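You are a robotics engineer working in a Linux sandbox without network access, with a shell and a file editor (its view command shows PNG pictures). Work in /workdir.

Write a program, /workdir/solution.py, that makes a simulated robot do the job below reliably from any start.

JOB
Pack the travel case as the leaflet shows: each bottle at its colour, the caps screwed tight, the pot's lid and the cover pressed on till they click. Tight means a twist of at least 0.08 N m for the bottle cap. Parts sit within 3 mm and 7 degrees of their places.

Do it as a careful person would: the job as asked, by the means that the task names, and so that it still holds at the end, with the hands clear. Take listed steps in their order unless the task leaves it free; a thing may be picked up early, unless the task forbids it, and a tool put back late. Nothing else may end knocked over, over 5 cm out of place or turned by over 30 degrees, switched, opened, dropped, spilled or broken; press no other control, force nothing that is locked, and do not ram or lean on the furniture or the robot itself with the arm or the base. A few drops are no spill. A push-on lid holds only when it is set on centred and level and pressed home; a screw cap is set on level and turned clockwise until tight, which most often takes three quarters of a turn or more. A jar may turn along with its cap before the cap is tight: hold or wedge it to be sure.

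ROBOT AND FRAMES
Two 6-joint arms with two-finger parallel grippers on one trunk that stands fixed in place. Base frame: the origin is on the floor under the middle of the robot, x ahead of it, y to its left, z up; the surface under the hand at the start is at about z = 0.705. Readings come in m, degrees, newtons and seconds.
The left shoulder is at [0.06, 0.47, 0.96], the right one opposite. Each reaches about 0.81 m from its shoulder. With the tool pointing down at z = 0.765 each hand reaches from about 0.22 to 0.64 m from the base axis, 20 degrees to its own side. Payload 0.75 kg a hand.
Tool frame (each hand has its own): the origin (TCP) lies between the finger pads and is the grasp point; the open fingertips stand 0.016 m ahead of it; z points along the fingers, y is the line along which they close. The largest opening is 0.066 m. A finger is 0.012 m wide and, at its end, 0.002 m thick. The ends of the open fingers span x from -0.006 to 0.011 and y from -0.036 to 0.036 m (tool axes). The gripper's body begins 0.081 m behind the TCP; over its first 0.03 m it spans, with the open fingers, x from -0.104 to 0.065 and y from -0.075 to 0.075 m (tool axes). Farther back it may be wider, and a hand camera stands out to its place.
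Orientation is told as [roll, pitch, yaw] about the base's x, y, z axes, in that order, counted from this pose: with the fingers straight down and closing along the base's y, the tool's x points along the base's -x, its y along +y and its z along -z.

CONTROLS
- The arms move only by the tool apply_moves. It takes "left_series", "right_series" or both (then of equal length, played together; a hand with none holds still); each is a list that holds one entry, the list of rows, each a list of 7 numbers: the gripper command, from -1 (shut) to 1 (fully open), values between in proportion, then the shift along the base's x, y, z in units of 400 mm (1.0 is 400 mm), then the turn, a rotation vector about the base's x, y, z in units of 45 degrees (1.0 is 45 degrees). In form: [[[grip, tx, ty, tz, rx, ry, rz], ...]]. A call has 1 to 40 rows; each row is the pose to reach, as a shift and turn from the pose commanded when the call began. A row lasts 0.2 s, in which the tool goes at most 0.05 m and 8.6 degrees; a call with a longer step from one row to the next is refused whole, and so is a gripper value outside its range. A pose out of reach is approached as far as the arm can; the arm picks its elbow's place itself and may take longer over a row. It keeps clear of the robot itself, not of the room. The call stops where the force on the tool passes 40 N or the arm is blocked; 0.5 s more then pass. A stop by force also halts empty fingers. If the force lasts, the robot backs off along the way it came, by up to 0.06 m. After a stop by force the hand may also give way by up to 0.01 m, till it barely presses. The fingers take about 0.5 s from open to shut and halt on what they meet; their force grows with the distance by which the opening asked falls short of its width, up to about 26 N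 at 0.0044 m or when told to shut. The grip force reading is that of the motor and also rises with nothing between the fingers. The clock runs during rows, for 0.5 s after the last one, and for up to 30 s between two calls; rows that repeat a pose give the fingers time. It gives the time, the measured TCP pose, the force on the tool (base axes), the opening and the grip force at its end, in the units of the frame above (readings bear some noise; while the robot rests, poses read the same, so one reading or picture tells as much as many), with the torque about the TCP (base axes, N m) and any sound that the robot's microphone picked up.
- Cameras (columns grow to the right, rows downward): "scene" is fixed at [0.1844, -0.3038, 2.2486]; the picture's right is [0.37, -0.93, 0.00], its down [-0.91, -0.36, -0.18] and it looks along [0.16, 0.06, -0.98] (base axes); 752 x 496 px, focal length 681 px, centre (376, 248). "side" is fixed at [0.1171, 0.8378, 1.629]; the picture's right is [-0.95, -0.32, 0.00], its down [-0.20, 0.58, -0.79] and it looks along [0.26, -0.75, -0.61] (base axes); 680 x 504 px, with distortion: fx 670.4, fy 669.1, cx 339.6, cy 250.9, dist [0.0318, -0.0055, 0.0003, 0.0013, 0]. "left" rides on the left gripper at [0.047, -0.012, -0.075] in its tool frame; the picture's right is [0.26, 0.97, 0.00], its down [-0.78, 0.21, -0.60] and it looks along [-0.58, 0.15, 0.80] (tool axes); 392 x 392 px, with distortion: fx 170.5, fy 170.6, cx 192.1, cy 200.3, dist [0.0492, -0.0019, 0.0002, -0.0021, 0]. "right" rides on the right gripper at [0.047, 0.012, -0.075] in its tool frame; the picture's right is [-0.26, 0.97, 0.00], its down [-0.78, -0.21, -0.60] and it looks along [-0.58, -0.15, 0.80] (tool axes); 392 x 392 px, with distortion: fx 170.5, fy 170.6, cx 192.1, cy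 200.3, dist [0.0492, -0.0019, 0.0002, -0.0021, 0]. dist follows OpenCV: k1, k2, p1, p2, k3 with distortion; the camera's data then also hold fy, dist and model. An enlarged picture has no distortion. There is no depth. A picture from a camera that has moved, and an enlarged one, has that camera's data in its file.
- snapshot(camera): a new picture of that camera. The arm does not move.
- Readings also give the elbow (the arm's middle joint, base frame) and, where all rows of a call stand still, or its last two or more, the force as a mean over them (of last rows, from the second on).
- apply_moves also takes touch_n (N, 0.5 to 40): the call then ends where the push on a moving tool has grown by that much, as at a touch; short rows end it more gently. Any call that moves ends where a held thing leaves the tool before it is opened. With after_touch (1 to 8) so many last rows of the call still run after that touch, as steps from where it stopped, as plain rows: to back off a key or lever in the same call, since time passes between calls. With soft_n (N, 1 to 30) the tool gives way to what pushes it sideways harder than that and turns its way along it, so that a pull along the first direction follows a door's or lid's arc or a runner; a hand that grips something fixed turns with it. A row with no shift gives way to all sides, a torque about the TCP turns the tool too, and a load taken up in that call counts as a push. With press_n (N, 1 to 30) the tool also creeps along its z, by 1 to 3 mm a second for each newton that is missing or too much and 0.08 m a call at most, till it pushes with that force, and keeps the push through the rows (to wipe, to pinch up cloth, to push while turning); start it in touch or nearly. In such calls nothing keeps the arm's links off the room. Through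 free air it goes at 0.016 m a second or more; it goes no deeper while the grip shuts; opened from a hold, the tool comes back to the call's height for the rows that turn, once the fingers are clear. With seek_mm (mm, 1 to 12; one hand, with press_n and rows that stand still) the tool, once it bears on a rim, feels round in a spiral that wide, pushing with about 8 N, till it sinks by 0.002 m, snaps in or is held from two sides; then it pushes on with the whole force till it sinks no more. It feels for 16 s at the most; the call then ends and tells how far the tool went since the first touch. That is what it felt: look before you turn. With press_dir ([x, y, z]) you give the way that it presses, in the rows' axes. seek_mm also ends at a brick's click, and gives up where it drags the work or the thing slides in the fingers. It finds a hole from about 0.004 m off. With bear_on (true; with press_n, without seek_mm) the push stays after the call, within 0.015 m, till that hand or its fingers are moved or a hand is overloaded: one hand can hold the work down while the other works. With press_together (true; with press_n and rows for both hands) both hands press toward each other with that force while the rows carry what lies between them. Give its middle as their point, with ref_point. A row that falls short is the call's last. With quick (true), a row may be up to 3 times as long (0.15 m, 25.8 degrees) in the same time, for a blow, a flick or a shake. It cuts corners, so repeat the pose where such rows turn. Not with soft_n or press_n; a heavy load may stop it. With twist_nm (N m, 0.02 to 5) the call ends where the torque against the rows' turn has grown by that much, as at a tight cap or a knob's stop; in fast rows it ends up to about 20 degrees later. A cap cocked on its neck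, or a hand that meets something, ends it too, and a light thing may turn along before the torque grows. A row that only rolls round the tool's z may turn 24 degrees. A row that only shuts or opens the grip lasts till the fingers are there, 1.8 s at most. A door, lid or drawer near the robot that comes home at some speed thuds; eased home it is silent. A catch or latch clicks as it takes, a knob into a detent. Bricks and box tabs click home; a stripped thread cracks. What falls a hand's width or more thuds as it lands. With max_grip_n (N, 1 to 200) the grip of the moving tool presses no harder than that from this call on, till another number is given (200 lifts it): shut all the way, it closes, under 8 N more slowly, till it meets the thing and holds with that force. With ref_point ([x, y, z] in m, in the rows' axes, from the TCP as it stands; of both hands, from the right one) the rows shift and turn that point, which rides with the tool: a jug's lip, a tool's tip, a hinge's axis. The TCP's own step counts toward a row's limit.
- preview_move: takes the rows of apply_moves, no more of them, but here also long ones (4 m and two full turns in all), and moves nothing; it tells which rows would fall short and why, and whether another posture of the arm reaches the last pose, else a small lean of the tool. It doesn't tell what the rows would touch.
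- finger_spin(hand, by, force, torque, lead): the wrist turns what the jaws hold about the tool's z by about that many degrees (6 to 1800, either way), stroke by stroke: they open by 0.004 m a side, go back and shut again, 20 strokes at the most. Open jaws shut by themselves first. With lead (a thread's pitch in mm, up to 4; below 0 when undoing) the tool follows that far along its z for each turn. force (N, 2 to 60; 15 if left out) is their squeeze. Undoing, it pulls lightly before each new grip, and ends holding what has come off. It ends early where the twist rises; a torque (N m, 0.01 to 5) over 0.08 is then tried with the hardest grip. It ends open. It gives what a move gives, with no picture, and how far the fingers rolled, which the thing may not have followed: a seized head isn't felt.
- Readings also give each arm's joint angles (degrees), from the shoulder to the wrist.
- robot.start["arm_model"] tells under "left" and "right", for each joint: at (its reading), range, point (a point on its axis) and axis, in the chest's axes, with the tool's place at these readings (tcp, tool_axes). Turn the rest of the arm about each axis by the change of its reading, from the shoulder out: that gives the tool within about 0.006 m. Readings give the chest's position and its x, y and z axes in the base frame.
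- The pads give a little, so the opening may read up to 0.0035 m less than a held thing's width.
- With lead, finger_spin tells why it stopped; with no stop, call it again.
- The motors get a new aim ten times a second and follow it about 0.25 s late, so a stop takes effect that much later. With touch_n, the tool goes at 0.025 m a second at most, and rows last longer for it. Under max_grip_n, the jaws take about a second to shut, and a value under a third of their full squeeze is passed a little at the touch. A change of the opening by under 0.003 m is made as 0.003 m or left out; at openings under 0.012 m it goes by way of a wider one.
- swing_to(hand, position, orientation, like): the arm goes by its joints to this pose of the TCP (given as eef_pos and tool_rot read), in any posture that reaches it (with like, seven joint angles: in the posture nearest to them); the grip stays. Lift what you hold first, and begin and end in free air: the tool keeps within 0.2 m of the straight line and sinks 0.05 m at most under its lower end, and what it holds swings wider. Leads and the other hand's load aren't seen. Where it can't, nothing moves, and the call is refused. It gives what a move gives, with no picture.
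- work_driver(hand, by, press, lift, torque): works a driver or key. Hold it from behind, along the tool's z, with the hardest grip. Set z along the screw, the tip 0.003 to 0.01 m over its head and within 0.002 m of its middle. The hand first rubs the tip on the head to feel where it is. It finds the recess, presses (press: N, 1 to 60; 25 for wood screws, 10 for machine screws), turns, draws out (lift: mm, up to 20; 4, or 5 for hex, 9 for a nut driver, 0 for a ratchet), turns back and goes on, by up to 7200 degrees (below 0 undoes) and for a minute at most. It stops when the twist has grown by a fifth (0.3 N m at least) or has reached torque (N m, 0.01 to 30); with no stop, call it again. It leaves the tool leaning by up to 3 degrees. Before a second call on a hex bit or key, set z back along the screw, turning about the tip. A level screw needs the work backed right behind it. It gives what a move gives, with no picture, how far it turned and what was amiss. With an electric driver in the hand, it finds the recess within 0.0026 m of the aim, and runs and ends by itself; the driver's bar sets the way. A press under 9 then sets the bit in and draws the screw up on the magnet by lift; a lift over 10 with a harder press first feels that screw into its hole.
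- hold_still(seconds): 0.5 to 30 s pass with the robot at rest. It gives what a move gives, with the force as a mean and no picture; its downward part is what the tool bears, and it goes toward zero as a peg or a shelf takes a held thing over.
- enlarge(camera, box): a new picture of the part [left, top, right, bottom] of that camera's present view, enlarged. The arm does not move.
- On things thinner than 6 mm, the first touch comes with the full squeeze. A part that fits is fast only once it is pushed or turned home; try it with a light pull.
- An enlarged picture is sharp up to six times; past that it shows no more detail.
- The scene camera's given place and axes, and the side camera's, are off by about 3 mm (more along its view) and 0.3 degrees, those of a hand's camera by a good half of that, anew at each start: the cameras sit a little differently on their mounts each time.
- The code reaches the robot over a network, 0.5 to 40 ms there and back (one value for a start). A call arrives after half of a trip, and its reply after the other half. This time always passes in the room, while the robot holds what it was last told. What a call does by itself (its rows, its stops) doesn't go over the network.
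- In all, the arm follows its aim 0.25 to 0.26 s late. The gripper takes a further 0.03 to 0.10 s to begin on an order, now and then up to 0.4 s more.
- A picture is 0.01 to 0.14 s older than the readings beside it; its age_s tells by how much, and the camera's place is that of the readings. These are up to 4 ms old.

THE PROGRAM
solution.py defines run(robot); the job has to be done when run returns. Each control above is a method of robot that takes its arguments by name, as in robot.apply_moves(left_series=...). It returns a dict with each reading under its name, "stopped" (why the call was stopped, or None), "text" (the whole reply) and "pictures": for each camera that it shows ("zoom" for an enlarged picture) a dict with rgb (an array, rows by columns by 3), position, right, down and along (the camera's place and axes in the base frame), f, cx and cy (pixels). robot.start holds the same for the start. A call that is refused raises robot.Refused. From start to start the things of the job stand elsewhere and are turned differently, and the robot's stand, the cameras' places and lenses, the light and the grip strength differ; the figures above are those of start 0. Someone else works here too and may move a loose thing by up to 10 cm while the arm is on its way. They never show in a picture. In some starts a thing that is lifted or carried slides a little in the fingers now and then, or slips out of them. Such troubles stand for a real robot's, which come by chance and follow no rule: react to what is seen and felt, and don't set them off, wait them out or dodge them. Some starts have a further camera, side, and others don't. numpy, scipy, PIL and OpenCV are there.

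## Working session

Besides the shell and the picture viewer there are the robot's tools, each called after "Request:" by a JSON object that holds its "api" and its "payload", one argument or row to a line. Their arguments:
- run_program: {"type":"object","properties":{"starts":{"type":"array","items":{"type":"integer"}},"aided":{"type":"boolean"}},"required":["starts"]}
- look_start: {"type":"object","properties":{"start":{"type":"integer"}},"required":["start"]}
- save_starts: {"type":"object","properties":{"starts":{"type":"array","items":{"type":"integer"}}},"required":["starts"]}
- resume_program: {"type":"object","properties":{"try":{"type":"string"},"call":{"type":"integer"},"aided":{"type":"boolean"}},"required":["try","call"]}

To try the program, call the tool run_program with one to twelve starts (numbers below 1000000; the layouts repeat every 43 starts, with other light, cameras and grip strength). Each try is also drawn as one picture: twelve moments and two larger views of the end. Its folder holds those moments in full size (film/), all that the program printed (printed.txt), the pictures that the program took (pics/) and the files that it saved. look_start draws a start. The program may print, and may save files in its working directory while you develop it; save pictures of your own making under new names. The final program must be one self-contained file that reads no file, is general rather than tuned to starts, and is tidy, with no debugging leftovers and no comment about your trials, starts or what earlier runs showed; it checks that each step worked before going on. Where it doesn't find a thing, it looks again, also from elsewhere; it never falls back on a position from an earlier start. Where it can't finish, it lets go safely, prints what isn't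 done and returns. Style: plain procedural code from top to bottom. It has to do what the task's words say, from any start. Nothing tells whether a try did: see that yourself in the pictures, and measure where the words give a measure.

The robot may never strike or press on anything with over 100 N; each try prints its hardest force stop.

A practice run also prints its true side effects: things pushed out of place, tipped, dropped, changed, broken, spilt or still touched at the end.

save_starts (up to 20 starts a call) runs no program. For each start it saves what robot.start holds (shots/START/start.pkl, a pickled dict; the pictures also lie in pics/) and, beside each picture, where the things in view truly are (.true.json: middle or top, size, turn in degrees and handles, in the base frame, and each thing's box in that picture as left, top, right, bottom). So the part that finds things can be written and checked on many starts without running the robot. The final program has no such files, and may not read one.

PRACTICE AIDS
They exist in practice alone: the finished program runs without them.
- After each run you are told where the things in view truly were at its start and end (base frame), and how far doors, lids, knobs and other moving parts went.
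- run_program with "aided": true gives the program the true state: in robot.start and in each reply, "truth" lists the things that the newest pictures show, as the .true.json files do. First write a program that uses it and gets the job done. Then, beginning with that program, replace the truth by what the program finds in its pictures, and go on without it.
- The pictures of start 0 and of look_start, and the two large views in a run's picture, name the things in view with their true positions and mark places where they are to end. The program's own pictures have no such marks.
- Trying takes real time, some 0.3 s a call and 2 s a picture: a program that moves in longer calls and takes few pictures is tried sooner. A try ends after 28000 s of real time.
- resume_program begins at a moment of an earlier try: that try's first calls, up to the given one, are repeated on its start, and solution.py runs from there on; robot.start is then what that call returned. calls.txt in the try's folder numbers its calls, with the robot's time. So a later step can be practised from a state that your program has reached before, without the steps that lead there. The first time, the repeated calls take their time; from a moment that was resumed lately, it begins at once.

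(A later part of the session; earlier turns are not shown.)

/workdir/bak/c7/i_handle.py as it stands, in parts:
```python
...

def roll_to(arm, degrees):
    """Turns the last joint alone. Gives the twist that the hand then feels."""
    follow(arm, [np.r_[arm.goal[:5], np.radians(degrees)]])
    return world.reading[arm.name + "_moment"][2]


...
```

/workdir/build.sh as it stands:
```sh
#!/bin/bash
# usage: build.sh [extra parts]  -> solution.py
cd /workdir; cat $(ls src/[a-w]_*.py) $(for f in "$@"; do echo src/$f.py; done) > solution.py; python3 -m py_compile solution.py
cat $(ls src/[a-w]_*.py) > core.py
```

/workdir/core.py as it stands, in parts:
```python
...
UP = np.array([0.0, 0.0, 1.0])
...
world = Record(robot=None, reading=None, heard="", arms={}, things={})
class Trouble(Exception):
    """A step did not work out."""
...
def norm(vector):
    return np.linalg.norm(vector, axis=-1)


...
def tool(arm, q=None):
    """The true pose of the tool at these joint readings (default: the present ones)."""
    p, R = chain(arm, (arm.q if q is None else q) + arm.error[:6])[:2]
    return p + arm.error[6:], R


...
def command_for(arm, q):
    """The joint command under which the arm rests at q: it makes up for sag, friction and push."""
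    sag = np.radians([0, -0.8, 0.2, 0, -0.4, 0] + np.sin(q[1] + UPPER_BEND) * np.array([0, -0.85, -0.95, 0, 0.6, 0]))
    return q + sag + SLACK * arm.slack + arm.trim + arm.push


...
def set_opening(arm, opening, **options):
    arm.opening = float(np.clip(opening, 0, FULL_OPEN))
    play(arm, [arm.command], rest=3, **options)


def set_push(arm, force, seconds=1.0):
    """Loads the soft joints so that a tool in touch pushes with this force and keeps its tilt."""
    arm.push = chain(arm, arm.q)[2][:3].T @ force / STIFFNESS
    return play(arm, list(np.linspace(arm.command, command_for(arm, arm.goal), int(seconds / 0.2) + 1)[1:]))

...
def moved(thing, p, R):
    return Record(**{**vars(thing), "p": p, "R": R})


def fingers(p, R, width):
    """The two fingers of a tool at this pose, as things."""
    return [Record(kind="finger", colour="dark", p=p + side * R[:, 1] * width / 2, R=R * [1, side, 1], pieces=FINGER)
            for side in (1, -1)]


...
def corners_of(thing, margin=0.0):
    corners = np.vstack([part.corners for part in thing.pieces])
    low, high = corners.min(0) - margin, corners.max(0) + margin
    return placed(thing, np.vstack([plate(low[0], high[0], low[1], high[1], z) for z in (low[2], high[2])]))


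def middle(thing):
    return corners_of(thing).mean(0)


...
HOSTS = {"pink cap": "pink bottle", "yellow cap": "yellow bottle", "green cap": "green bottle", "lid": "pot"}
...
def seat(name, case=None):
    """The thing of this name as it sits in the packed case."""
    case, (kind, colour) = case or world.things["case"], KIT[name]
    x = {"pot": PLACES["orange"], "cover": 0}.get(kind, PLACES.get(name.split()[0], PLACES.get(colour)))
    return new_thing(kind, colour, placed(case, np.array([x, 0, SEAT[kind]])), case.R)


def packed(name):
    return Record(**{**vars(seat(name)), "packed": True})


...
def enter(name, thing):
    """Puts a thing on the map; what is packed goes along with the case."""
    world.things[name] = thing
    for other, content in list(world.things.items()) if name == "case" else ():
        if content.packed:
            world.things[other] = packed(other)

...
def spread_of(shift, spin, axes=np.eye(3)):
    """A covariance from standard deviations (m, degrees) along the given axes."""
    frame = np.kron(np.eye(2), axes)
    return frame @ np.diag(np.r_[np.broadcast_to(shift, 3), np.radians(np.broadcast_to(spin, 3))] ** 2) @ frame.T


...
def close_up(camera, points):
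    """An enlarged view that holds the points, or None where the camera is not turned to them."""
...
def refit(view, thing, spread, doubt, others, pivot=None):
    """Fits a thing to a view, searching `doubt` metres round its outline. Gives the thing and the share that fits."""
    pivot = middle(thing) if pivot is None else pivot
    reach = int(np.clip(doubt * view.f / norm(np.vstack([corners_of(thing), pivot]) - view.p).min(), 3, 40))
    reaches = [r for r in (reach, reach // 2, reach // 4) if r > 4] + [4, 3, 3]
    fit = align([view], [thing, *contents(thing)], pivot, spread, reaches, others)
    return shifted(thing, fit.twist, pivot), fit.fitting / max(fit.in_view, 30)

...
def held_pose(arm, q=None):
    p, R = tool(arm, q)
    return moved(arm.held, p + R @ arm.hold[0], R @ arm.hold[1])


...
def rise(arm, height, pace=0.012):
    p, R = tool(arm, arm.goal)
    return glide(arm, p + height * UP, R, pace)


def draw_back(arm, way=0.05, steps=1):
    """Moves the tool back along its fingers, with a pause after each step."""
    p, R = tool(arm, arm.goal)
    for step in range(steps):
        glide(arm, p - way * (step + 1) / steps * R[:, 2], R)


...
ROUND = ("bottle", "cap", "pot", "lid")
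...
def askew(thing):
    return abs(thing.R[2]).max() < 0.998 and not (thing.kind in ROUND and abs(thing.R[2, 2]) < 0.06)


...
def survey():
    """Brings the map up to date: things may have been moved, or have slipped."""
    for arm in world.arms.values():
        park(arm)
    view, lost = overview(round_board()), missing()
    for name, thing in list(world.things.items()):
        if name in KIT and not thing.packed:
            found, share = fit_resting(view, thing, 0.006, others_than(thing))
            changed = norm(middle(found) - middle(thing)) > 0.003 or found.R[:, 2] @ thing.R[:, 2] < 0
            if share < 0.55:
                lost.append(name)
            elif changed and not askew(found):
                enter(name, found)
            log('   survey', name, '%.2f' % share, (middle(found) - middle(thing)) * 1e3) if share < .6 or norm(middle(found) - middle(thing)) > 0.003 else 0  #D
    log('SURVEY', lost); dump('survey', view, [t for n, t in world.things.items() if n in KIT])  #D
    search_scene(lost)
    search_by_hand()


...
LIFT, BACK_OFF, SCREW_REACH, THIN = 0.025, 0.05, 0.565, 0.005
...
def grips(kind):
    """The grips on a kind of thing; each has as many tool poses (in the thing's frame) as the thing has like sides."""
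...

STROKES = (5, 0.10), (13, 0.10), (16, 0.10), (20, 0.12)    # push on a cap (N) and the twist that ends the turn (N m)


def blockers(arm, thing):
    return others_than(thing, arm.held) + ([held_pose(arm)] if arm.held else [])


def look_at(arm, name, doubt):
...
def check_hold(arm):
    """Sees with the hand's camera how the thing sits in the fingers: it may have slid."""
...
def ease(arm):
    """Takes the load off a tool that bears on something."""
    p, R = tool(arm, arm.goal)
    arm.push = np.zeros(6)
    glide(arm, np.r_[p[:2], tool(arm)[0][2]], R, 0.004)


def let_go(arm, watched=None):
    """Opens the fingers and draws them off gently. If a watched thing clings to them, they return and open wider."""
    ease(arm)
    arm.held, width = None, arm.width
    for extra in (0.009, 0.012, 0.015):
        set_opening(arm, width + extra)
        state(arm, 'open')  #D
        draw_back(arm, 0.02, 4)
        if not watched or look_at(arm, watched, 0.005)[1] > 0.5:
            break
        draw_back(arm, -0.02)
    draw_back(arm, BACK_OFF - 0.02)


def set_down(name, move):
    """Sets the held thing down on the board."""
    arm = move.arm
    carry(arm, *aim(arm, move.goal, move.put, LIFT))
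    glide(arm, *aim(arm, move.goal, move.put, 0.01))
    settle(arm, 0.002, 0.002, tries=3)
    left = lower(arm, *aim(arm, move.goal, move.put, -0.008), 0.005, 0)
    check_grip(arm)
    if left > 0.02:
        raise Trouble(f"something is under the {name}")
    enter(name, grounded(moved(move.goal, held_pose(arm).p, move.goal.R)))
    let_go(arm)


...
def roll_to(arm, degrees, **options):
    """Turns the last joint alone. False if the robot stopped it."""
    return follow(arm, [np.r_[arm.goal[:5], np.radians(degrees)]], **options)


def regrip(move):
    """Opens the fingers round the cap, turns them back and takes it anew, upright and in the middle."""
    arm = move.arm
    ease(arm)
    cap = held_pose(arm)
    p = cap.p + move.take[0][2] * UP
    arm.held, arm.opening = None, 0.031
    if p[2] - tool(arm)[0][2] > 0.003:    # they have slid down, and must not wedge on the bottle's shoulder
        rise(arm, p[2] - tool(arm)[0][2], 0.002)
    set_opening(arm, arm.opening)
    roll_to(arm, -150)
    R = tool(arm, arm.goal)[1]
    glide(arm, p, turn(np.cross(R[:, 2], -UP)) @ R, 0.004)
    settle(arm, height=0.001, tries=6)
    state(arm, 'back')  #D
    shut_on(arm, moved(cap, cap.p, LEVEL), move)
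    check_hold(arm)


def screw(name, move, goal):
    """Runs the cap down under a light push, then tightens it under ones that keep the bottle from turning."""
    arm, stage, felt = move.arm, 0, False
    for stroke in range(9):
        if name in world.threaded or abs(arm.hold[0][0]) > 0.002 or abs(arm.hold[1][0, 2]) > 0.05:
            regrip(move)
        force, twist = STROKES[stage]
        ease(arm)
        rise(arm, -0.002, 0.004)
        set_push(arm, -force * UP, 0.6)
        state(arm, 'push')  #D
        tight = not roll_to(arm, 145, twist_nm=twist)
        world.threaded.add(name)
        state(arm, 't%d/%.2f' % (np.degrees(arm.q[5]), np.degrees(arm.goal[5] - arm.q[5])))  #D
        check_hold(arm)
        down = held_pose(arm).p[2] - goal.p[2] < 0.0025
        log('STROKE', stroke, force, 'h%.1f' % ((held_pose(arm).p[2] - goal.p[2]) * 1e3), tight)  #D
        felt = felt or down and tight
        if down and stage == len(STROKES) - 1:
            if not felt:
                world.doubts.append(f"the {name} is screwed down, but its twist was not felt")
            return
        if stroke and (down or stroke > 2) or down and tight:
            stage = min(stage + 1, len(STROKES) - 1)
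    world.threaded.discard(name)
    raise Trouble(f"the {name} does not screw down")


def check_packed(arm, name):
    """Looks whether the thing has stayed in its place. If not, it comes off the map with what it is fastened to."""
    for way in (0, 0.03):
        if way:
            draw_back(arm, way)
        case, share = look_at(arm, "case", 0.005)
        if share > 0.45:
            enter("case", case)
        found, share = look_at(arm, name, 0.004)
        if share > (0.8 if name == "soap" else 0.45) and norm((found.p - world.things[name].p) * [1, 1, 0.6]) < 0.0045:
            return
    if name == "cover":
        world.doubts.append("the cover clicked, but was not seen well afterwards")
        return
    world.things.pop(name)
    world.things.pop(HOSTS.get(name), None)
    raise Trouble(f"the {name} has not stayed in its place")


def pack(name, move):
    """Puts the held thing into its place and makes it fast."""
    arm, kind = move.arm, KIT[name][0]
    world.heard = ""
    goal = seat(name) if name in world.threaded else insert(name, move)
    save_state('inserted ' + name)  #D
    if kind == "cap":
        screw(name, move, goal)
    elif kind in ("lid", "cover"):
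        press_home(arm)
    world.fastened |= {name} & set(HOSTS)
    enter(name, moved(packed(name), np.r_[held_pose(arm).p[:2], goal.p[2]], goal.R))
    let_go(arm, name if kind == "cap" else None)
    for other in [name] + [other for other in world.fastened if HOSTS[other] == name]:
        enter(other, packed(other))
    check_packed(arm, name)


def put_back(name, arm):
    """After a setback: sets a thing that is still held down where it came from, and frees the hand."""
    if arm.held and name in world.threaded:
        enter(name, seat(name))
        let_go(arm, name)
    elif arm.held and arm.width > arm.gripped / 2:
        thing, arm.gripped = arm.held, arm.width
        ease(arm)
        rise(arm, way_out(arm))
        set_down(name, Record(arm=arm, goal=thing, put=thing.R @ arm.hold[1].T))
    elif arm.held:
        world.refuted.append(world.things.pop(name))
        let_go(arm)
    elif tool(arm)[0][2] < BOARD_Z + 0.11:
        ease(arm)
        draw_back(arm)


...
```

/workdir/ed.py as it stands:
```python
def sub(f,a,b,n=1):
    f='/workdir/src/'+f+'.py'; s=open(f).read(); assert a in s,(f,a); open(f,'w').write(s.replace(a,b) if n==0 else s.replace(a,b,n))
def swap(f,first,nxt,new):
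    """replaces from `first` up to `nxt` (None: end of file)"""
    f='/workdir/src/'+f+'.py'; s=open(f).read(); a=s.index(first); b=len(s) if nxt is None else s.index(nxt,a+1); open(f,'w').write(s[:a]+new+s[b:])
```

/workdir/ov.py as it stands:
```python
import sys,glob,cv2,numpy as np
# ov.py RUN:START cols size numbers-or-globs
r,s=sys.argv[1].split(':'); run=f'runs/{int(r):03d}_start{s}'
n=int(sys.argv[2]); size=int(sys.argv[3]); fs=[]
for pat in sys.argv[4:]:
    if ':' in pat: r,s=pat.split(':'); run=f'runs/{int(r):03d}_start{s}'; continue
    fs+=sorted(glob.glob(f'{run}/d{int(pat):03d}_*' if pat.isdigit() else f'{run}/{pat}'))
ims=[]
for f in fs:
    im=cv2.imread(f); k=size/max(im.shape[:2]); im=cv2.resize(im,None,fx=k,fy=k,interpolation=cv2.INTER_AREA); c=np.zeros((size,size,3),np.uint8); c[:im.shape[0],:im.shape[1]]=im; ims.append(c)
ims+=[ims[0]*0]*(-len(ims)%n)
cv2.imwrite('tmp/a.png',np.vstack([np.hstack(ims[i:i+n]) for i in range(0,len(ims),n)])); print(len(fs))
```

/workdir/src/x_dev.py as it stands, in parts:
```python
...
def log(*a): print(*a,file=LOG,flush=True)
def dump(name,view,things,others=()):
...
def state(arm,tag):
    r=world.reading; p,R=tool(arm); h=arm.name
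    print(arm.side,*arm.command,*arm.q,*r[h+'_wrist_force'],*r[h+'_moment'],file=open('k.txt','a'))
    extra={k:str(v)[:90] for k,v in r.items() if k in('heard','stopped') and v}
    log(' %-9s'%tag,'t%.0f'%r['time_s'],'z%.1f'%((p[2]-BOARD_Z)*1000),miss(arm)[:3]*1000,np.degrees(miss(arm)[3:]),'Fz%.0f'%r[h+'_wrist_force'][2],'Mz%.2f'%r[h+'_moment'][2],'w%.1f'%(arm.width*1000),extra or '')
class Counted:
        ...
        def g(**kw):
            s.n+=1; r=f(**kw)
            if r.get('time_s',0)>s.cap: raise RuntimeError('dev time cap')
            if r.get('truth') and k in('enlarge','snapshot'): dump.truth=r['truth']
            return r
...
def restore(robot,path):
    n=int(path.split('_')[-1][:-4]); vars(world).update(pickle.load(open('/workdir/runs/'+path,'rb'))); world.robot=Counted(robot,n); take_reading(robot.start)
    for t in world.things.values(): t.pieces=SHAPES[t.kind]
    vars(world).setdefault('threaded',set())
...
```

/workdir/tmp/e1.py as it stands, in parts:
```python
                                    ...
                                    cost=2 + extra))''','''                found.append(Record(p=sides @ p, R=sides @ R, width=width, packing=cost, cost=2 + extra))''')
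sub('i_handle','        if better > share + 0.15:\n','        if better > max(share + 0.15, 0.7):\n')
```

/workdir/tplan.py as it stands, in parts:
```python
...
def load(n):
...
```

```bash
cd /workdir && for s in 104 96 101 92; do grep -E 'STATE inserted .* cap' runs/039_start$s/log.txt | tr '\n' ' '; echo; done; grep -A42 'STATE inserted pink cap' runs/039_start104/log.txt | grep -v '^   \[' | cut -c1-130
```

```text
STATE inserted pink cap 287 STATE inserted yellow cap 426 STATE inserted green cap 536 
STATE inserted pink cap 337 STATE inserted yellow cap 512 STATE inserted green cap 684 
STATE inserted pink cap 295 STATE inserted yellow cap 399 STATE inserted green cap 563 
STATE inserted pink cap 283 STATE inserted yellow cap 430 STATE inserted green cap 544 
STATE inserted pink cap 287
 push      t372 z99.4 [-0.8  0.2 -1.6] [ 0.2  0.1 -0.2] Fz12 Mz-0.01 w23.6 
 t144/0.10 t380 z97.3 [-0.4 -0.3  0.5] [ 0.1  0.  -0.2] Fz5 Mz0.06 w23.2 
held cap [-0.  -0.1 -0.7] [0.3 0.3 0. ] 1.00
STROKE 0 5 h2.7 False
 back      t397 z100.2 [ 0.1 -0.  -0.6] [-0.  -0.1  0.1] Fz-2 Mz-0.03 w31.3 
 shut      t398 z100.7 [ 0.1  0.2 -1.2] [-0.1  0.1  0.1] Fz-0 Mz-0.05 w23.9 
held cap [-0.6  0.1 -0.6] [-0.1 -0.5  0. ] 1.00
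 push      t401 z100.0 [-0.4  0.7 -1.2] [0.3 0.2 0. ] Fz12 Mz0.05 w23.9 
 t144/0.50 t410 z97.5 [-0.3 -0.   1.3] [-0.   0.1 -0.5] Fz5 Mz0.02 w23.9 
held cap [-0.1  0.  -0.1] [-0.2 -0.1 -0. ] 1.00
STROKE 1 5 h0.5 False
 back      t425 z97.4 [-0.5  0.  -0.1] [-0.1  0.1 -0.2] Fz2 Mz0.01 w31.0 
 shut      t427 z98.2 [-1.1  0.9 -0.9] [ 0.   0.2 -0.2] Fz0 Mz0.00 w24.2 
held cap [-0.8  0.1 -0.6] [-0.2 -0.5  0. ] 1.00
 push      t430 z96.2 [-0.3 -0.5  0.1] [-0.1  0.2 -0.1] Fz16 Mz0.01 w24.2 
 t144/0.30 t442 z88.8 [ 0.1 -1.8  7.4] [-0.6  0.1 -0.2] Fz11 Mz0.12 w23.6 
held cap [-2.3  0.1 -1.7] [-2.2 -0.6 -0. ] 0.58
SLID [ 0.1 -0.1 -6.9] [-1.  -2.6  0.1] 0.96
STROKE 2 13 h-0.7 False
 back      t461 z97.5 [-1.   0.7 -1.1] [0.3 0.2 0.2] Fz-4 Mz-0.01 w31.3 
 shut      t463 z98.6 [-1.3  0.8 -2.2] [0.3 0.4 0.2] Fz-1 Mz-0.01 w23.9 
held cap [-0.6  0.1 -0.2] [-0.9 -0.6 -0. ] 1.00
 push      t465 z92.7 [-0.2 -1.5  3.8] [-0.1  0.2  0. ] Fz15 Mz0.04 w23.6 
 t144/0.40 t480 z88.4 [-0.4 -1.8  8.2] [-0.5  0.3 -0.3] Fz11 Mz0.16 w23.6 
held cap [-2.9  0.1 -1.7] [-2.4 -1.1 -0.1] 0.51
SLID [-1.1  0.  -8.4] [ 0.  5. -0.] 1.00
STROKE 3 16 h-1.1 False
 back      t494 z95.0 [0.1 0.6 0.7] [-0.1 -0.   0.3] Fz-2 Mz-0.03 w31.6 
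 shut      t495 z95.1 [-0.1  0.2  0.6] [-0.2  0.1  0.3] Fz1 Mz0.00 w23.9 
held cap [-0.8  0.1 -1.4] [ 0.2 -0.4 -0. ] 1.00
 push      t498 z88.2 [-0.5 -1.7  5. ] [-0.5  0.3  0. ] Fz20 Mz0.02 w23.6 
 t144/0.60 t513 z87.8 [-0.5 -1.8  5.4] [-0.6  0.2 -0.5] Fz19 Mz0.17 w23.6 
held cap [-1.4  0.2 -1.4] [-2.  -0.3 -0.1] 0.61
SLID [ 0.8 -0.1 -6.1] [-1.  -2.9  0. ] 1.00
```

```bash
cd /workdir && python3 - <<'F'
from ed import *
swap('i_handle','def let_go(','def set_down(','''def clings(arm, thing):
    """Whether a thin-walled thing that was let go at this pose has come along with one of the open fingers."""
    p, R = tool(arm)
    along = moved(thing, p + R @ arm.hold[0], thing.R)
    view = thing.kind in ROUND and close_up(arm.name, np.vstack([corners_of(t, 0.008) for t in (thing, along)]))
    if not view:
        return False
    fits = [refit(view, trial, spread_of(0.004, 2), 0.005, []) for trial in (thing, along)]
    found, share = max(fits, key=lambda fit: fit[1])
    way = (along.p - thing.p) @ R[:, 2]
    log('cling', thing.kind, '%.1f' % (-way * 1e3), ['%.2f %.1f' % (s, (thing.p - f.p) @ R[:, 2] * 1e3) for f, s in fits]); dump('cling', view, [found])  #D
    return share > 0.45 and (found.p - thing.p) @ R[:, 2] / way > 0.45


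def let_go(arm):
    """Opens the fingers and draws them off gently. If the thing clings to them, they press it back and open wider."""
    thing, width = held_pose(arm), arm.width
    ease(arm)
    arm.held = None
    for extra, dip in ((0.009, 0), (0.012, 0.006), (0.015, 0.009), (0.018, 0.012)):
        if dip:
            draw_back(arm, -0.015 - dip)
        set_opening(arm, width + extra)
        state(arm, 'open')  #D
        draw_back(arm, 0.015 + dip, 3)
        if not clings(arm, thing):
            break
    draw_back(arm, BACK_OFF - 0.015)


''')
sub('i_handle','''let_go(arm, name if kind == "cap" else None)''','let_go(arm)')
sub('i_handle','let_go(arm, name)','let_go(arm)')
sub('g_find','''            changed = norm(middle(found) - middle(thing)) > 0.003 or found.R[:, 2] @ thing.R[:, 2] < 0
''','''            doubt = 0.009 if askew(thing) else 0.003
            changed = norm(middle(found) - middle(thing)) > doubt or found.R[:, 2] @ thing.R[:, 2] < 0
''')
F
cat > src/x_res.py <<'F'

def setup(robot):
    restore(robot,'039_start103/state_846.pkl')
    arm=world.arms['right']
    k=np.loadtxt('/workdir/runs/039_start103/k.txt')[-2]
    arm.push=np.zeros(6); arm.command=k[1:7]; arm.push=arm.command-command_for(arm,arm.goal)
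    return arm
def run2(robot):
    arm=setup(robot); name='lid'; goal=seat(name)
    world.fastened |= {name}
    enter(name, moved(packed(name), np.r_[held_pose(arm).p[:2], goal.p[2]], goal.R))
    let_go(arm)
    for other in ('lid','pot'): enter(other, packed(other))
    check_packed(arm, name)
F
./build.sh x_dev x_res
```

```text
(no output)
```

Request:
{"api": "resume_program", "payload": {
  "try": "039_start103",
  "call": 848
}}

```text
start 103: the program ran to its end; ended at 1178 s after 15 calls; force stops 0; side effects: none; picture: runs/044_start103/film.png
truly, at the start (base frame, m): travel case middle [0.416, 0.01, 0.726], turned 1.0 degrees; pink travel bottle middle [0.603, 0.254, 0.75], turned -14.0 degrees; yellow travel bottle middle [0.524, 0.158, 0.75], turned -90.0 degrees; green travel bottle middle [0.508, 0.224, 0.75], turned 19.0 degrees; travel cream pot middle [0.336, -0.092, 0.729], turned -71.0 degrees; guest soap middle [0.432, -0.261, 0.739], turned 69.0 degrees; bottle cap middle [0.393, 0.082, 0.72], turned -31.0 degrees; bottle cap middle [0.401, 0.141, 0.72], turned 155.0 degrees; bottle cap middle [0.36, 0.252, 0.72], turned 162.0 degrees; pot lid middle [0.326, -0.178, 0.717], turned 166.0 degrees; clear case cover middle [0.611, -0.085, 0.739], turned -64.0 degrees; travel kit board middle [0.464, -0.002, 0.708], turned -90.0 degrees
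truly, at the end (base frame, m): travel case middle [0.422, -0.039, 0.726], turned -11.0 degrees; pink travel bottle middle [0.344, -0.024, 0.756], turned -59.0 degrees; yellow travel bottle middle [0.381, -0.031, 0.756], turned -177.0 degrees; green travel bottle middle [0.419, -0.039, 0.756], turned -38.0 degrees; travel cream pot middle [0.461, -0.047, 0.747], turned 67.0 degrees; guest soap middle [0.432, -0.261, 0.739], turned 69.0 degrees; bottle cap middle [0.344, -0.024, 0.792], turned 112.0 degrees; bottle cap middle [0.419, -0.039, 0.792], turned 75.0 degrees; bottle cap middle [0.381, -0.031, 0.792], turned 55.0 degrees; pot lid middle [0.461, -0.047, 0.764], turned 79.0 degrees; clear case cover middle [0.611, -0.086, 0.739], turned -64.0 degrees; travel kit board middle [0.464, -0.002, 0.708], turned -90.0 degrees; cotton wipe middle [0.74, -0.233, 0.707], its own corners [[0.699, -0.283, 0.706], [0.764, -0.29, 0.708], [0.78, -0.183, 0.706], [0.715, -0.176, 0.707]], 100% lying open
```

```bash
cd /workdir; cat runs/044_start103/log.txt | cut -c1-160
```

```text
 open      t1167 z66.0 [-0.5 -2.9 -3.2] [-0.5  0.2 -0.1] Fz-4 Mz0.02 w45.4 
cling lid 15.6 ['0.54 9.8', '0.50 11.6']
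   [1]
 open      t1171 z55.9 [ 0.4 -0.4  0.9] [ 0.1 -0.  -0.1] Fz2 Mz-0.01 w48.2 
cling lid 14.3 ['0.57 0.1', '0.57 0.4']
   [2]
look case [ 1.3 -0.6 -0.2] [ 0.  -0.  -0.3] 0.75
   [3]
look lid [ 0.7 -1.5 -0.5] [-0.  0.  0.] 0.85
   [4]
```

```bash
cd /workdir && python3 - <<'F'
from ed import *
sub('i_handle','return share > 0.45 and (found.p - thing.p) @ R[:, 2] / way > 0.45','return share > 0.4 and (found.p - thing.p) @ R[:, 2] / way > 0.4')
F
cat > src/x_res.py <<'F'

def stroke_of(name,move,goal,n,force,side,twist):
    arm=move.arm
    if name in world.threaded or abs(arm.hold[0][0]) > 0.002 or abs(arm.hold[1][0, 2]) > 0.05:
        regrip(move)
    ease(arm)
    rise(arm, -0.002, 0.004)
    set_push(arm, -force * UP, 0.4)
    if side: state(arm,'down'); set_push(arm, side*goal.R[:,0]-force * UP, 0.6)
    state(arm, 'push')
    tight = not roll_to(arm, 145, twist_nm=twist)
    world.threaded.add(name)
    state(arm, 't%d/%.2f' % (np.degrees(arm.q[5]), np.degrees(arm.goal[5] - arm.q[5])))
    check_hold(arm)
    log('STROKE', n, force, 'h%.1f' % ((held_pose(arm).p[2] - goal.p[2]) * 1e3), tight, side)
def run2(robot):
    restore(robot,'039_start104/state_287.pkl')
    arm=next(a for a in world.arms.values() if a.held); name='pink cap'; g=grips('cap')[0]
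    move=Record(arm=arm,width=0.025,take=(g.p[0],g.R[0])); goal=seat(name)
    log(arm.name,(goal.p-arm.shoulder)*100,goal.R[:,0]*10)
    check_hold(arm); log('HEIGHT pink cap')
    for n,(f,s,t) in enumerate([(5,0,.1),(5,0,.1),(9,2,.12),(9,3.5,.12),(9,5,.12),(9,6.5,.12)]):
        stroke_of(name,move,goal,n,f,s,t)
    enter(name, moved(packed(name), np.r_[held_pose(arm).p[:2], goal.p[2]], goal.R))
    let_go(arm); enter(name,packed(name)); check_packed(arm,name)
F
./build.sh x_dev x_res
```

```text
(no output)
```

Request:
{"api": "resume_program", "payload": {
  "try": "039_start104",
  "call": 287,
  "aided": true
}}

```text
start 104: the program ran to its end; ended at 485 s after 70 calls; force stops 0; side effects: tc cap2 is still touched; picture: runs/045_start104/film.png
truly, at the start (base frame, m): travel case middle [0.41, -0.07, 0.726], turned -90.0 degrees; pink travel bottle middle [0.541, 0.109, 0.75], turned 11.0 degrees; yellow travel bottle middle [0.475, 0.053, 0.75], turned -113.0 degrees; green travel bottle middle [0.41, 0.15, 0.75], turned -90.0 degrees; travel cream pot middle [0.322, -0.221, 0.729], turned 40.0 degrees; guest soap middle [0.251, -0.308, 0.739], turned -103.0 degrees; bottle cap middle [0.314, -0.013, 0.72], turned 132.0 degrees; bottle cap middle [0.299, 0.066, 0.72], turned 83.0 degrees; bottle cap middle [0.349, 0.16, 0.72], turned 20.0 degrees; pot lid middle [0.315, -0.309, 0.717], turned -17.0 degrees; clear case cover middle [0.536, -0.18, 0.739], turned -54.0 degrees; travel kit board middle [0.405, -0.07, 0.708], turned -90.0 degrees; cotton wipe middle [0.69, -0.283, 0.707], its own corners [[0.649, -0.333, 0.706], [0.714, -0.34, 0.708], [0.73, -0.233, 0.706], [0.665, -0.226, 0.707]], 100% lying open; travel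 case leaflet middle [0.424, -0.587, 0.838], turned -112.0 degrees; cotton wipe middle [0.726, -0.403, 0.726], its own corners [[0.73, -0.446, 0.724], [0.763, -0.388, 0.724], [0.764, -0.385, 0.726], [0.732, -0.443, 0.727]], 57% lying open; cotton wipe middle [0.722, -0.401, 0.721], its own corners [[0.717, -0.359, 0.721], [0.685, -0.417, 0.72], [0.684, -0.419, 0.722], [0.716, -0.361, 0.724]], 57% lying open
truly, at the end (base frame, m): travel case middle [0.397, -0.1, 0.726], turned -77.0 degrees; pink travel bottle middle [0.38, -0.023, 0.757], turned 125.0 degrees; yellow travel bottle middle [0.388, -0.061, 0.756], turned -100.0 degrees; green travel bottle middle [0.396, -0.098, 0.756], turned -1.0 degrees; travel cream pot middle [0.322, -0.221, 0.729], turned 40.0 degrees; guest soap middle [0.251, -0.308, 0.739], turned -103.0 degrees; bottle cap middle [0.314, -0.013, 0.72], turned 132.0 degrees; bottle cap middle [0.381, -0.023, 0.793], turned -49.0 degrees; bottle cap middle [0.349, 0.16, 0.72], turned 20.0 degrees; pot lid middle [0.315, -0.309, 0.717], turned -17.0 degrees; clear case cover middle [0.536, -0.18, 0.739], turned -54.0 degrees; travel kit board middle [0.405, -0.07, 0.708], turned -90.0 degrees; travel case leaflet middle [0.424, -0.587, 0.838], turned -112.0 degrees; cotton wipe middle [0.69, -0.283, 0.707], its own corners [[0.649, -0.333, 0.706], [0.714, -0.34, 0.708], [0.73, -0.233, 0.706], [0.665, -0.226, 0.707]], 100% lying open
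CRASH     ~~~~~~~~~~^^^^^
  File "solution.py", line 1460, in check_hold
    check_grip(arm)
    ~~~~~~~~~~^^^^^
  File "solution.py", line 1455, in check_grip
    raise Trouble(f"the {arm.held.kind} is not in the fingers as it should be")
<run_path>.Trouble: the cap is not in the fingers as it should be
```

```bash
cd /workdir; grep -v '^   \[' runs/045_start104/log.txt | cut -c1-150; python3 tang.py 045_start104
```

```text
left [ 32.8 -50.1 -17.6] [ 2.1 -9.8  0. ]
held cap [ 0.1  0.1 -0. ] [ 0.2 -0.3 -0. ] 1.00
HEIGHT pink cap
 push      t372 z99.6 [-0.5  0.2 -1.8] [ 0.2  0.1 -0.2] Fz12 Mz-0.02 w23.2 
 t144/0.40 t380 z97.0 [-0.9 -0.2  0.8] [ 0.   0.  -0.5] Fz6 Mz0.04 w23.2 
held cap [-0.1 -0.1 -0.7] [0.4 0.3 0. ] 1.00
STROKE 0 5 h2.5 False 0
 back      t397 z98.9 [ 1.1 -0.3  0.7] [-0.3 -0.3  0.1] Fz-2 Mz0.00 w31.3 
 shut      t398 z98.3 [ 1.1 -1.5  1.3] [-0.5 -0.3  0.1] Fz-0 Mz-0.02 w23.9 
held cap [-0.1  0.1 -1.6] [ 0.2  0.1 -0. ] 1.00
 push      t401 z96.9 [-0.1 -0.4 -0.6] [-0.1  0.1  0.1] Fz14 Mz-0.01 w23.6 
 t144/0.40 t410 z94.2 [ 0.9 -0.7  2.1] [-0.3 -0.1 -0.3] Fz12 Mz0.03 w23.6 
held cap [-0.1  0.  -0.7] [-0.3  0.1  0. ] 0.98
STROKE 1 5 h0.2 False 0
 back      t426 z97.7 [-0.1  1.1 -0.6] [ 0.1  0.1 -0. ] Fz2 Mz0.00 w30.7 
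 shut      t428 z97.3 [-0.3  1.4 -0.2] [ 0.1  0.1 -0. ] Fz2 Mz0.00 w23.9 
held cap [-1.   0.1 -1. ] [-0.5 -0.6 -0.1] 1.00
 down      t431 z96.5 [-0.3  0.7 -1.2] [ 0.1  0.1 -0. ] Fz15 Mz0.00 w23.9 
 push      t432 z94.2 [0.1 1.9 1.1] [0.4 0.3 0. ] Fz11 Mz-0.03 w23.2 
 t144/0.30 t444 z90.8 [0.5 1.3 4.5] [ 0.3  0.1 -0.2] Fz7 Mz0.09 w23.2 
held cap [-1.8  0.2 -2. ] [-2.  -0.4 -0.2] 0.79
STROKE 2 9 h-3.6 False 2
 back      t458 z92.9 [ 0.6 -0.1  0.4] [-0.   0.   0.2] Fz-4 Mz-0.03 w31.3 
 shut      t460 z93.8 [ 0.4 -0.1 -0.5] [ 0.1 -0.   0.1] Fz0 Mz0.00 w23.9 
held cap [-0.3  0.1 -2.1] [-0.5  0.3  0. ] 0.86
 down      t462 z91.7 [-1.6  0.1  0.1] [ 0.3  0.2 -0. ] Fz15 Mz-0.03 w23.6 
 push      t463 z91.7 [-1.4  2.   0.1] [ 0.7  0.2 -0. ] Fz14 Mz-0.18 w23.6 
 t-93/0.00 t467 z90.8 [0. 0. 0.] [0. 0. 0.] Fz3 Mz-0.02 w23.2 {'stopped': 'stopped in row 9 (left hand): the torque grew by the amount asked; the comm
held cap [-1.4  0.1 -1.9] [-0.9 -0.1 -0. ] 0.83
STROKE 3 9 h-1.8 True 3.5
 back      t476 z94.9 [-0.1 -0.3  0.4] [-0.  0. -0.] Fz1 Mz0.05 w31.3 
 shut      t477 z94.8 [-0.2 -0.3  0.5] [-0.   0.   0.2] Fz2 Mz0.01 w23.6 
held cap [-2.3  0.1 -1.6] [ 0.2 -0.9  0. ] 1.00
 down      t480 z92.3 [-1.1 -0.8  0.6] [-0.   0.4  0.3] Fz15 Mz0.06 w23.6 
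 push      t481 z92.0 [-0.3  2.6  0.8] [0.8 0.2 0.2] Fz11 Mz-0.05 w23.6 
HALT 40 [-58.2  61.9  37.2  -2.7  80.7 145.5] [-58.2  62.6  38.1  -2.6  80.5 -78.6] ['stopped in row 10 (left hand): the held thing left the tool; the
 t-78/0.00 t486 z78.9 [0. 0. 0.] [0. 0. 0.] Fz1 Mz0.00 w0.0 {'stopped': 'stopped in row 10 (left hand): the held thing left the tool; the commanded po
Traceback (most recent call last):
  File "solution.py", line 1954, in run
    try: run2(robot)
         ~~~~^^^^^^^
  File "solution.py", line 1985, in run2
    stroke_of(name,move,goal,n,f,s,t)
    ~~~~~~~~~^^^^^^^^^^^^^^^^^^^^^^^^
  File "solution.py", line 1976, in stroke_of
    check_hold(arm)
    ~~~~~~~~~~^^^^^
  File "solution.py", line 1460, in check_hold
    check_grip(arm)
    ~~~~~~~~~~^^^^^
  File "solution.py", line 1455, in check_grip
    raise Trouble(f"the {arm.held.kind} is not in the fingers as it should be")
<run_path>.Trouble: the cap is not in the fingers as it should be

045_start104
  pi | 9N 707 b157 F11/7 M0.09 lag0.3 | 9N 716 b25 F14/3 M-0.02 lag0.0 T-93
```

```bash
cd /workdir && python3 ov.py 045:104 4 380 4 5 6 7 8 9 10 && python3 - <<'F'
import json,glob
for f in sorted(glob.glob('/workdir/runs/045_start104/t0*.json')):
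    t=json.load(open(f))
    print(f[-8:],[(x['name'][:6],[round(v*1e3,1) for v in x['centre']],x.get('yaw')) for x in t if x['name'] in('pink travel bottle','travel case') or x['name']=='bottle cap' and x['centre'][2]>0.75])
F
python3 -c "
from PIL import Image
a=Image.open('/workdir/runs/045_start104/film.png'); print(a.size)"
```

```text
6
001.json [('travel', [400.0, -98.0, 726.0], -78.0), ('pink t', [383.0, -22.0, 756.0], -37.0), ('bottle', [383.0, -22.0, 798.0], 149.0)]
002.json [('travel', [400.0, -98.0, 726.0], -78.0), ('pink t', [384.0, -21.0, 756.0], -41.0), ('bottle', [384.0, -21.0, 796.0], -127.0)]
003.json [('travel', [400.0, -98.0, 726.0], -78.0), ('pink t', [383.0, -21.0, 757.0], -41.0), ('bottle', [382.0, -21.0, 797.0], -128.0)]
004.json [('travel', [400.0, -98.0, 726.0], -78.0), ('pink t', [383.0, -20.0, 756.0], -46.0), ('bottle', [383.0, -21.0, 793.0], -64.0)]
005.json [('travel', [400.0, -98.0, 726.0], -78.0), ('pink t', [383.0, -21.0, 756.0], -46.0), ('bottle', [383.0, -21.0, 794.0], -65.0)]
006.json [('travel', [399.0, -99.0, 726.0], -78.0), ('pink t', [381.0, -22.0, 756.0], 157.0), ('bottle', [380.0, -21.0, 793.0], -4.0)]
007.json [('travel', [398.0, -99.0, 726.0], -77.0), ('pink t', [379.0, -22.0, 757.0], 172.0), ('bottle', [378.0, -22.0, 793.0], 11.0)]
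008.json [('travel', [398.0, -100.0, 726.0], -77.0), ('pink t', [379.0, -24.0, 757.0], 132.0), ('bottle', [376.0, -26.0, 793.0], -38.0)]
009.json [('travel', [398.0, -100.0, 726.0], -77.0), ('pink t', [379.0, -23.0, 757.0], 132.0), ('bottle', [378.0, -23.0, 793.0], -38.0)]
(1280, 1000)
```

View /workdir/tmp/a.png

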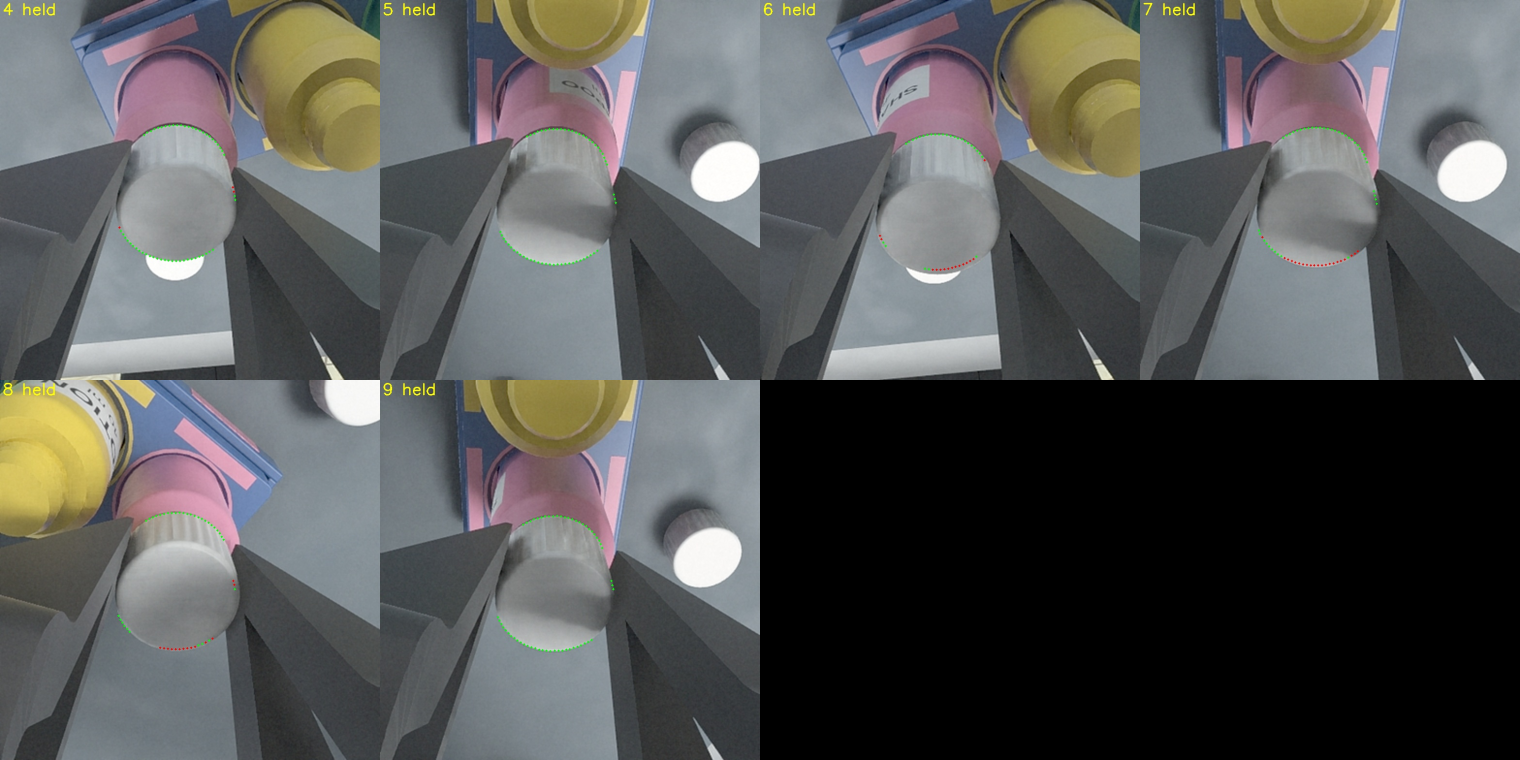

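```bash
cd /workdir && python3 - <<'F'
from ed import *
swap('i_handle','STROKES = ','\n\n\ndef blockers','''# The push down on a cap (N), the push on it along the case (N) and the twist that ends the turn (N m).
STROKES = (5, 0, 0.10), (13, 0, 0.10), (16, 0, 0.10), (20, 0, 0.12), (9, 3.5, 0.12), (10, 5, 0.12)''')
sub('i_handle','''def regrip(move):
    """Opens the fingers round the cap, turns them back and takes it anew, upright and in the middle."""''','''def roll_along(arm, direction):
    """The last joint's angle at which the fingers close along this direction."""
    x, y, _ = direction @ tool(arm, arm.goal)[1]
    return (np.degrees(arm.goal[5] + np.arctan2(-x, y)) + 120) % 180 - 120


def regrip(move, degrees):
    """Opens the fingers round the cap, turns them to this angle and takes it anew, upright and in the middle."""''')
sub('i_handle','roll_to(arm, -150)','roll_to(arm, degrees)')
swap('i_handle','def screw(','def check_packed','''def screw(name, move, goal):
    """Runs the cap down, then tightens it under pushes that brake the bottle or wedge it in its socket."""
    arm, stage, felt = move.arm, 0, False
    for stroke in range(11):
        force, wedge, twist = STROKES[stage]
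        first, last = roll_along(arm, goal.R[:, 0]) + np.array([-30, 45]) if wedge else (-150, 145)
        if name in world.threaded or abs(arm.hold[0][0]) > 0.002 or abs(arm.hold[1][0, 2]) > 0.05:
            regrip(move, first)
        ease(arm)
        rise(arm, -0.002, 0.004)
        set_push(arm, wedge * goal.R[:, 0] - force * UP, 0.6)
        state(arm, 'push')  #D
        tight = not roll_to(arm, last, twist_nm=twist)
        world.threaded.add(name)
        state(arm, 't%d/%.2f' % (np.degrees(arm.q[5]), np.degrees(arm.goal[5] - arm.q[5])))  #D
        check_hold(arm)
        down = held_pose(arm).p[2] - goal.p[2] < 0.0025
        log('STROKE', stroke, force, 'h%.1f' % ((held_pose(arm).p[2] - goal.p[2]) * 1e3), tight, round(first))  #D
        felt = felt or down and tight
        if down and felt and twist == STROKES[-1][2]:
            return
        if down and stage == len(STROKES) - 1:
            world.doubts.append(f"the {name} is screwed down, but its twist was not felt")
            return
        if down and (stroke or tight) or stroke > 2 and stage < 2:
            stage += 1
    world.threaded.discard(name)
    raise Trouble(f"the {name} does not screw down")


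''')
sub('i_handle','''    enter(name, moved(packed(name), np.r_[held_pose(arm).p[:2], goal.p[2]], goal.R))
    let_go(arm)
    for other in [name] + [other for other in world.fastened if HOSTS[other] == name]:
        enter(other, packed(other))
''','''    for other in [name] + [other for other in world.fastened if HOSTS[other] == name]:
        enter(other, packed(other))
    let_go(arm)
''')
F
cat > src/x_res.py <<'F'

def run2(robot):
    restore(robot,'039_start104/state_287.pkl')
    arm=next(a for a in world.arms.values() if a.held); name='pink cap'; g=grips('cap')[0]
    move=Record(arm=arm,width=0.025,take=(g.p[0],g.R[0])); goal=seat(name)
    check_hold(arm); log('HEIGHT pink cap')
    screw(name,move,goal)
    enter(name,packed(name)); let_go(arm); check_packed(arm,name); print(world.doubts)
F
./build.sh x_dev x_res; grep -h STROKE runs/03[579]*/log.txt | awk '{h=substr($4,2)+0; print $2,$3,(h<2.5?"down":"UP"),$5}' | sort | uniq -c
```

```text
    103 0 5 UP False
      3 0 5 down False
      4 1 5 UP False
    101 1 5 down False
      1 1 5 down True
     63 2 13 down False
     39 2 13 down True
      4 2 5 down False
      1 3 13 down False
      3 3 13 down True
     37 3 16 down False
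     65 3 16 down True
      2 4 16 down False
      2 4 16 down True
      9 4 19 down False
      7 4 19 down True
     20 4 20 down False
     15 4 20 down True
      1 5 19 down True
      1 5 20 down False
```

Request:
{"api": "resume_program", "payload": {
  "try": "039_start104",
  "call": 287,
  "aided": true
}}

```text
start 104: the program ran to its end; ended at 484 s after 76 calls; force stops 0; side effects: none; picture: runs/046_start104/film.png
truly, at the start (base frame, m): travel case middle [0.41, -0.07, 0.726], turned -90.0 degrees; pink travel bottle middle [0.541, 0.109, 0.75], turned 11.0 degrees; yellow travel bottle middle [0.475, 0.053, 0.75], turned -113.0 degrees; green travel bottle middle [0.41, 0.15, 0.75], turned -90.0 degrees; travel cream pot middle [0.322, -0.221, 0.729], turned 40.0 degrees; guest soap middle [0.251, -0.308, 0.739], turned -103.0 degrees; bottle cap middle [0.314, -0.013, 0.72], turned 132.0 degrees; bottle cap middle [0.299, 0.066, 0.72], turned 83.0 degrees; bottle cap middle [0.349, 0.16, 0.72], turned 20.0 degrees; pot lid middle [0.315, -0.309, 0.717], turned -17.0 degrees; clear case cover middle [0.536, -0.18, 0.739], turned -54.0 degrees; travel kit board middle [0.405, -0.07, 0.708], turned -90.0 degrees; cotton wipe middle [0.69, -0.283, 0.707], its own corners [[0.649, -0.333, 0.706], [0.714, -0.34, 0.708], [0.73, -0.233, 0.706], [0.665, -0.226, 0.707]], 100% lying open; travel case leaflet middle [0.424, -0.587, 0.838], turned -112.0 degrees; cotton wipe middle [0.726, -0.403, 0.726], its own corners [[0.73, -0.446, 0.724], [0.763, -0.388, 0.724], [0.764, -0.385, 0.726], [0.732, -0.443, 0.727]], 57% lying open; cotton wipe middle [0.722, -0.401, 0.721], its own corners [[0.717, -0.359, 0.721],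 [0.685, -0.417, 0.72], [0.684, -0.419, 0.722], [0.716, -0.361, 0.724]], 57% lying open
truly, at the end (base frame, m): travel case middle [0.399, -0.096, 0.726], turned -78.0 degrees; pink travel bottle middle [0.382, -0.018, 0.756], turned -144.0 degrees; yellow travel bottle middle [0.391, -0.057, 0.756], turned -101.0 degrees; green travel bottle middle [0.398, -0.093, 0.756], turned -3.0 degrees; travel cream pot middle [0.322, -0.221, 0.729], turned 40.0 degrees; guest soap middle [0.251, -0.308, 0.739], turned -103.0 degrees; bottle cap middle [0.314, -0.013, 0.72], turned 132.0 degrees; bottle cap middle [0.382, -0.018, 0.792], turned 50.0 degrees; bottle cap middle [0.349, 0.16, 0.72], turned 20.0 degrees; pot lid middle [0.315, -0.309, 0.717], turned -17.0 degrees; clear case cover middle [0.536, -0.18, 0.739], turned -54.0 degrees; travel kit board middle [0.405, -0.07, 0.708], turned -90.0 degrees; travel case leaflet middle [0.424, -0.587, 0.838], turned -112.0 degrees; cotton wipe middle [0.69, -0.283, 0.707], its own corners [[0.649, -0.333, 0.706], [0.714, -0.34, 0.708], [0.73, -0.233, 0.706], [0.665, -0.226, 0.707]], 100% lying open
[]
```

```bash
cd /workdir; grep -v '^   \[' runs/046_start104/log.txt | cut -c1-150 | tail -36; python3 tang.py 046_start104
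```

```text
STROKE 0 5 h2.4 False -150
 back      t397 z99.9 [-0.2 -0.1 -0.3] [-0.1 -0.1 -0. ] Fz1 Mz0.01 w31.3 
 shut      t399 z99.8 [-0.2 -0.8 -0.2] [-0.3 -0.2 -0. ] Fz-0 Mz-0.01 w23.9 
held cap [ 0.3  0.1 -0.7] [0. 0. 0.] 1.00
 push      t401 z99.2 [-1.  -1.4 -1.3] [-0.1  0.2 -0. ] Fz7 Mz0.04 w23.9 
 t144/0.30 t410 z96.1 [ 0.1 -2.1  1.7] [-0.5 -0.1 -0.3] Fz10 Mz0.04 w23.9 
held cap [-0.2  0.  -0.8] [-0.6  0.2  0. ] 1.00
STROKE 1 5 h0.4 False -150
 back      t423 z97.1 [-0.6  0.1  0.3] [-0.1 -0.1 -0.1] Fz-5 Mz0.00 w31.0 
 shut      t424 z98.6 [-1.   0.5 -1.2] [ 0.   0.  -0.1] Fz0 Mz0.02 w24.2 
held cap [0.7 0.1 0.1] [ 0.1 -0.3  0. ] 0.98
 push      t427 z94.9 [-0.5 -1.6  1.8] [-0.2  0.1 -0.1] Fz15 Mz-0.01 w24.8 
 t60/0.00  t436 z89.1 [0. 0. 0.] [0. 0. 0.] Fz2 Mz-0.06 w23.6 {'stopped': 'stopped in row 30 (left hand): the torque grew by the amount asked; the com
held cap [-3.   0.1 -2.2] [-2.5 -0.5  0. ] 0.51
SLID [-0.4  0.1 -7.5] [-0.3 -4.1 -0. ] 1.00
STROKE 2 13 h-0.2 True -150
 back      t452 z94.3 [-0.1 -1.1  2.5] [0.3 0.3 0.2] Fz0 Mz0.01 w30.4 
 shut      t453 z93.8 [ 0.1 -0.4  2.9] [0.5 0.4 0.2] Fz5 Mz0.00 w23.6 
held cap [1.9 0.1 0.4] [-0.6  0.3  0. ] 0.98
 push      t456 z91.4 [ 0.3 -1.2  0.4] [0.3 0.5 0.2] Fz18 Mz-0.01 w23.6 
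 t-118/0.00 t458 z88.3 [0. 0. 0.] [0. 0. 0.] Fz6 Mz-0.03 w23.6 {'stopped': 'stopped in row 5 (left hand): the torque grew by the amount asked; the com
held cap [-1.1  0.1 -1.3] [-1.1  0.1  0.1] 0.48
SLID [ 0.8  0.  -5.8] [-0.1 -2.   0. ] 1.00
STROKE 3 16 h-0.9 True -150
 back      t466 z95.9 [ 0.  -0.   0.3] [ 0.1 -0.  -0.2] Fz0 Mz-0.06 w31.6 
 shut      t468 z96.5 [-0.1  0.7 -0.3] [-0.  -0.1 -0.2] Fz1 Mz0.03 w23.9 
held cap [1.1 0.1 0.2] [-0.1 -0.   0. ] 0.98
 push      t470 z89.6 [ 0.1 -2.6  5. ] [-0.5  0.1 -0.1] Fz18 Mz0.04 w23.9 
 t-91/0.00 t475 z88.4 [0. 0. 0.] [0. 0. 0.] Fz4 Mz-0.03 w23.6 {'stopped': 'stopped in row 10 (left hand): the torque grew by the amount asked; the com
held cap [-1.4  0.1 -1.3] [-1.7 -0.2  0.1] 0.58
SLID [ 1.4  0.  -8.1] [-0.1 -0.7  0. ] 1.00
STROKE 4 20 h-0.4 True -150
 open      t478 z89.0 [ 0.1 -0.6 -0.6] [-0.2  0.1 -0.4] Fz-1 Mz-0.03 w32.5 
cling cap 8.1 ['0.95 0.2', '0.43 13.8']
look case [-0.9  2.8 -0.2] [ 0.  -0.  -0.2] 0.72
look pink cap [-1.1 -0.  -0.6] [ 0. -0. -0.] 1.00
046_start104
  pi | 13N 705 b54 F15/2 M-0.06 lag0.0 T60 | 16N 709 b-8 F18/6 M-0.03 lag0.0 T-118 | 20N 711 b55 F18/4 M-0.03 lag0.0 T-91
```

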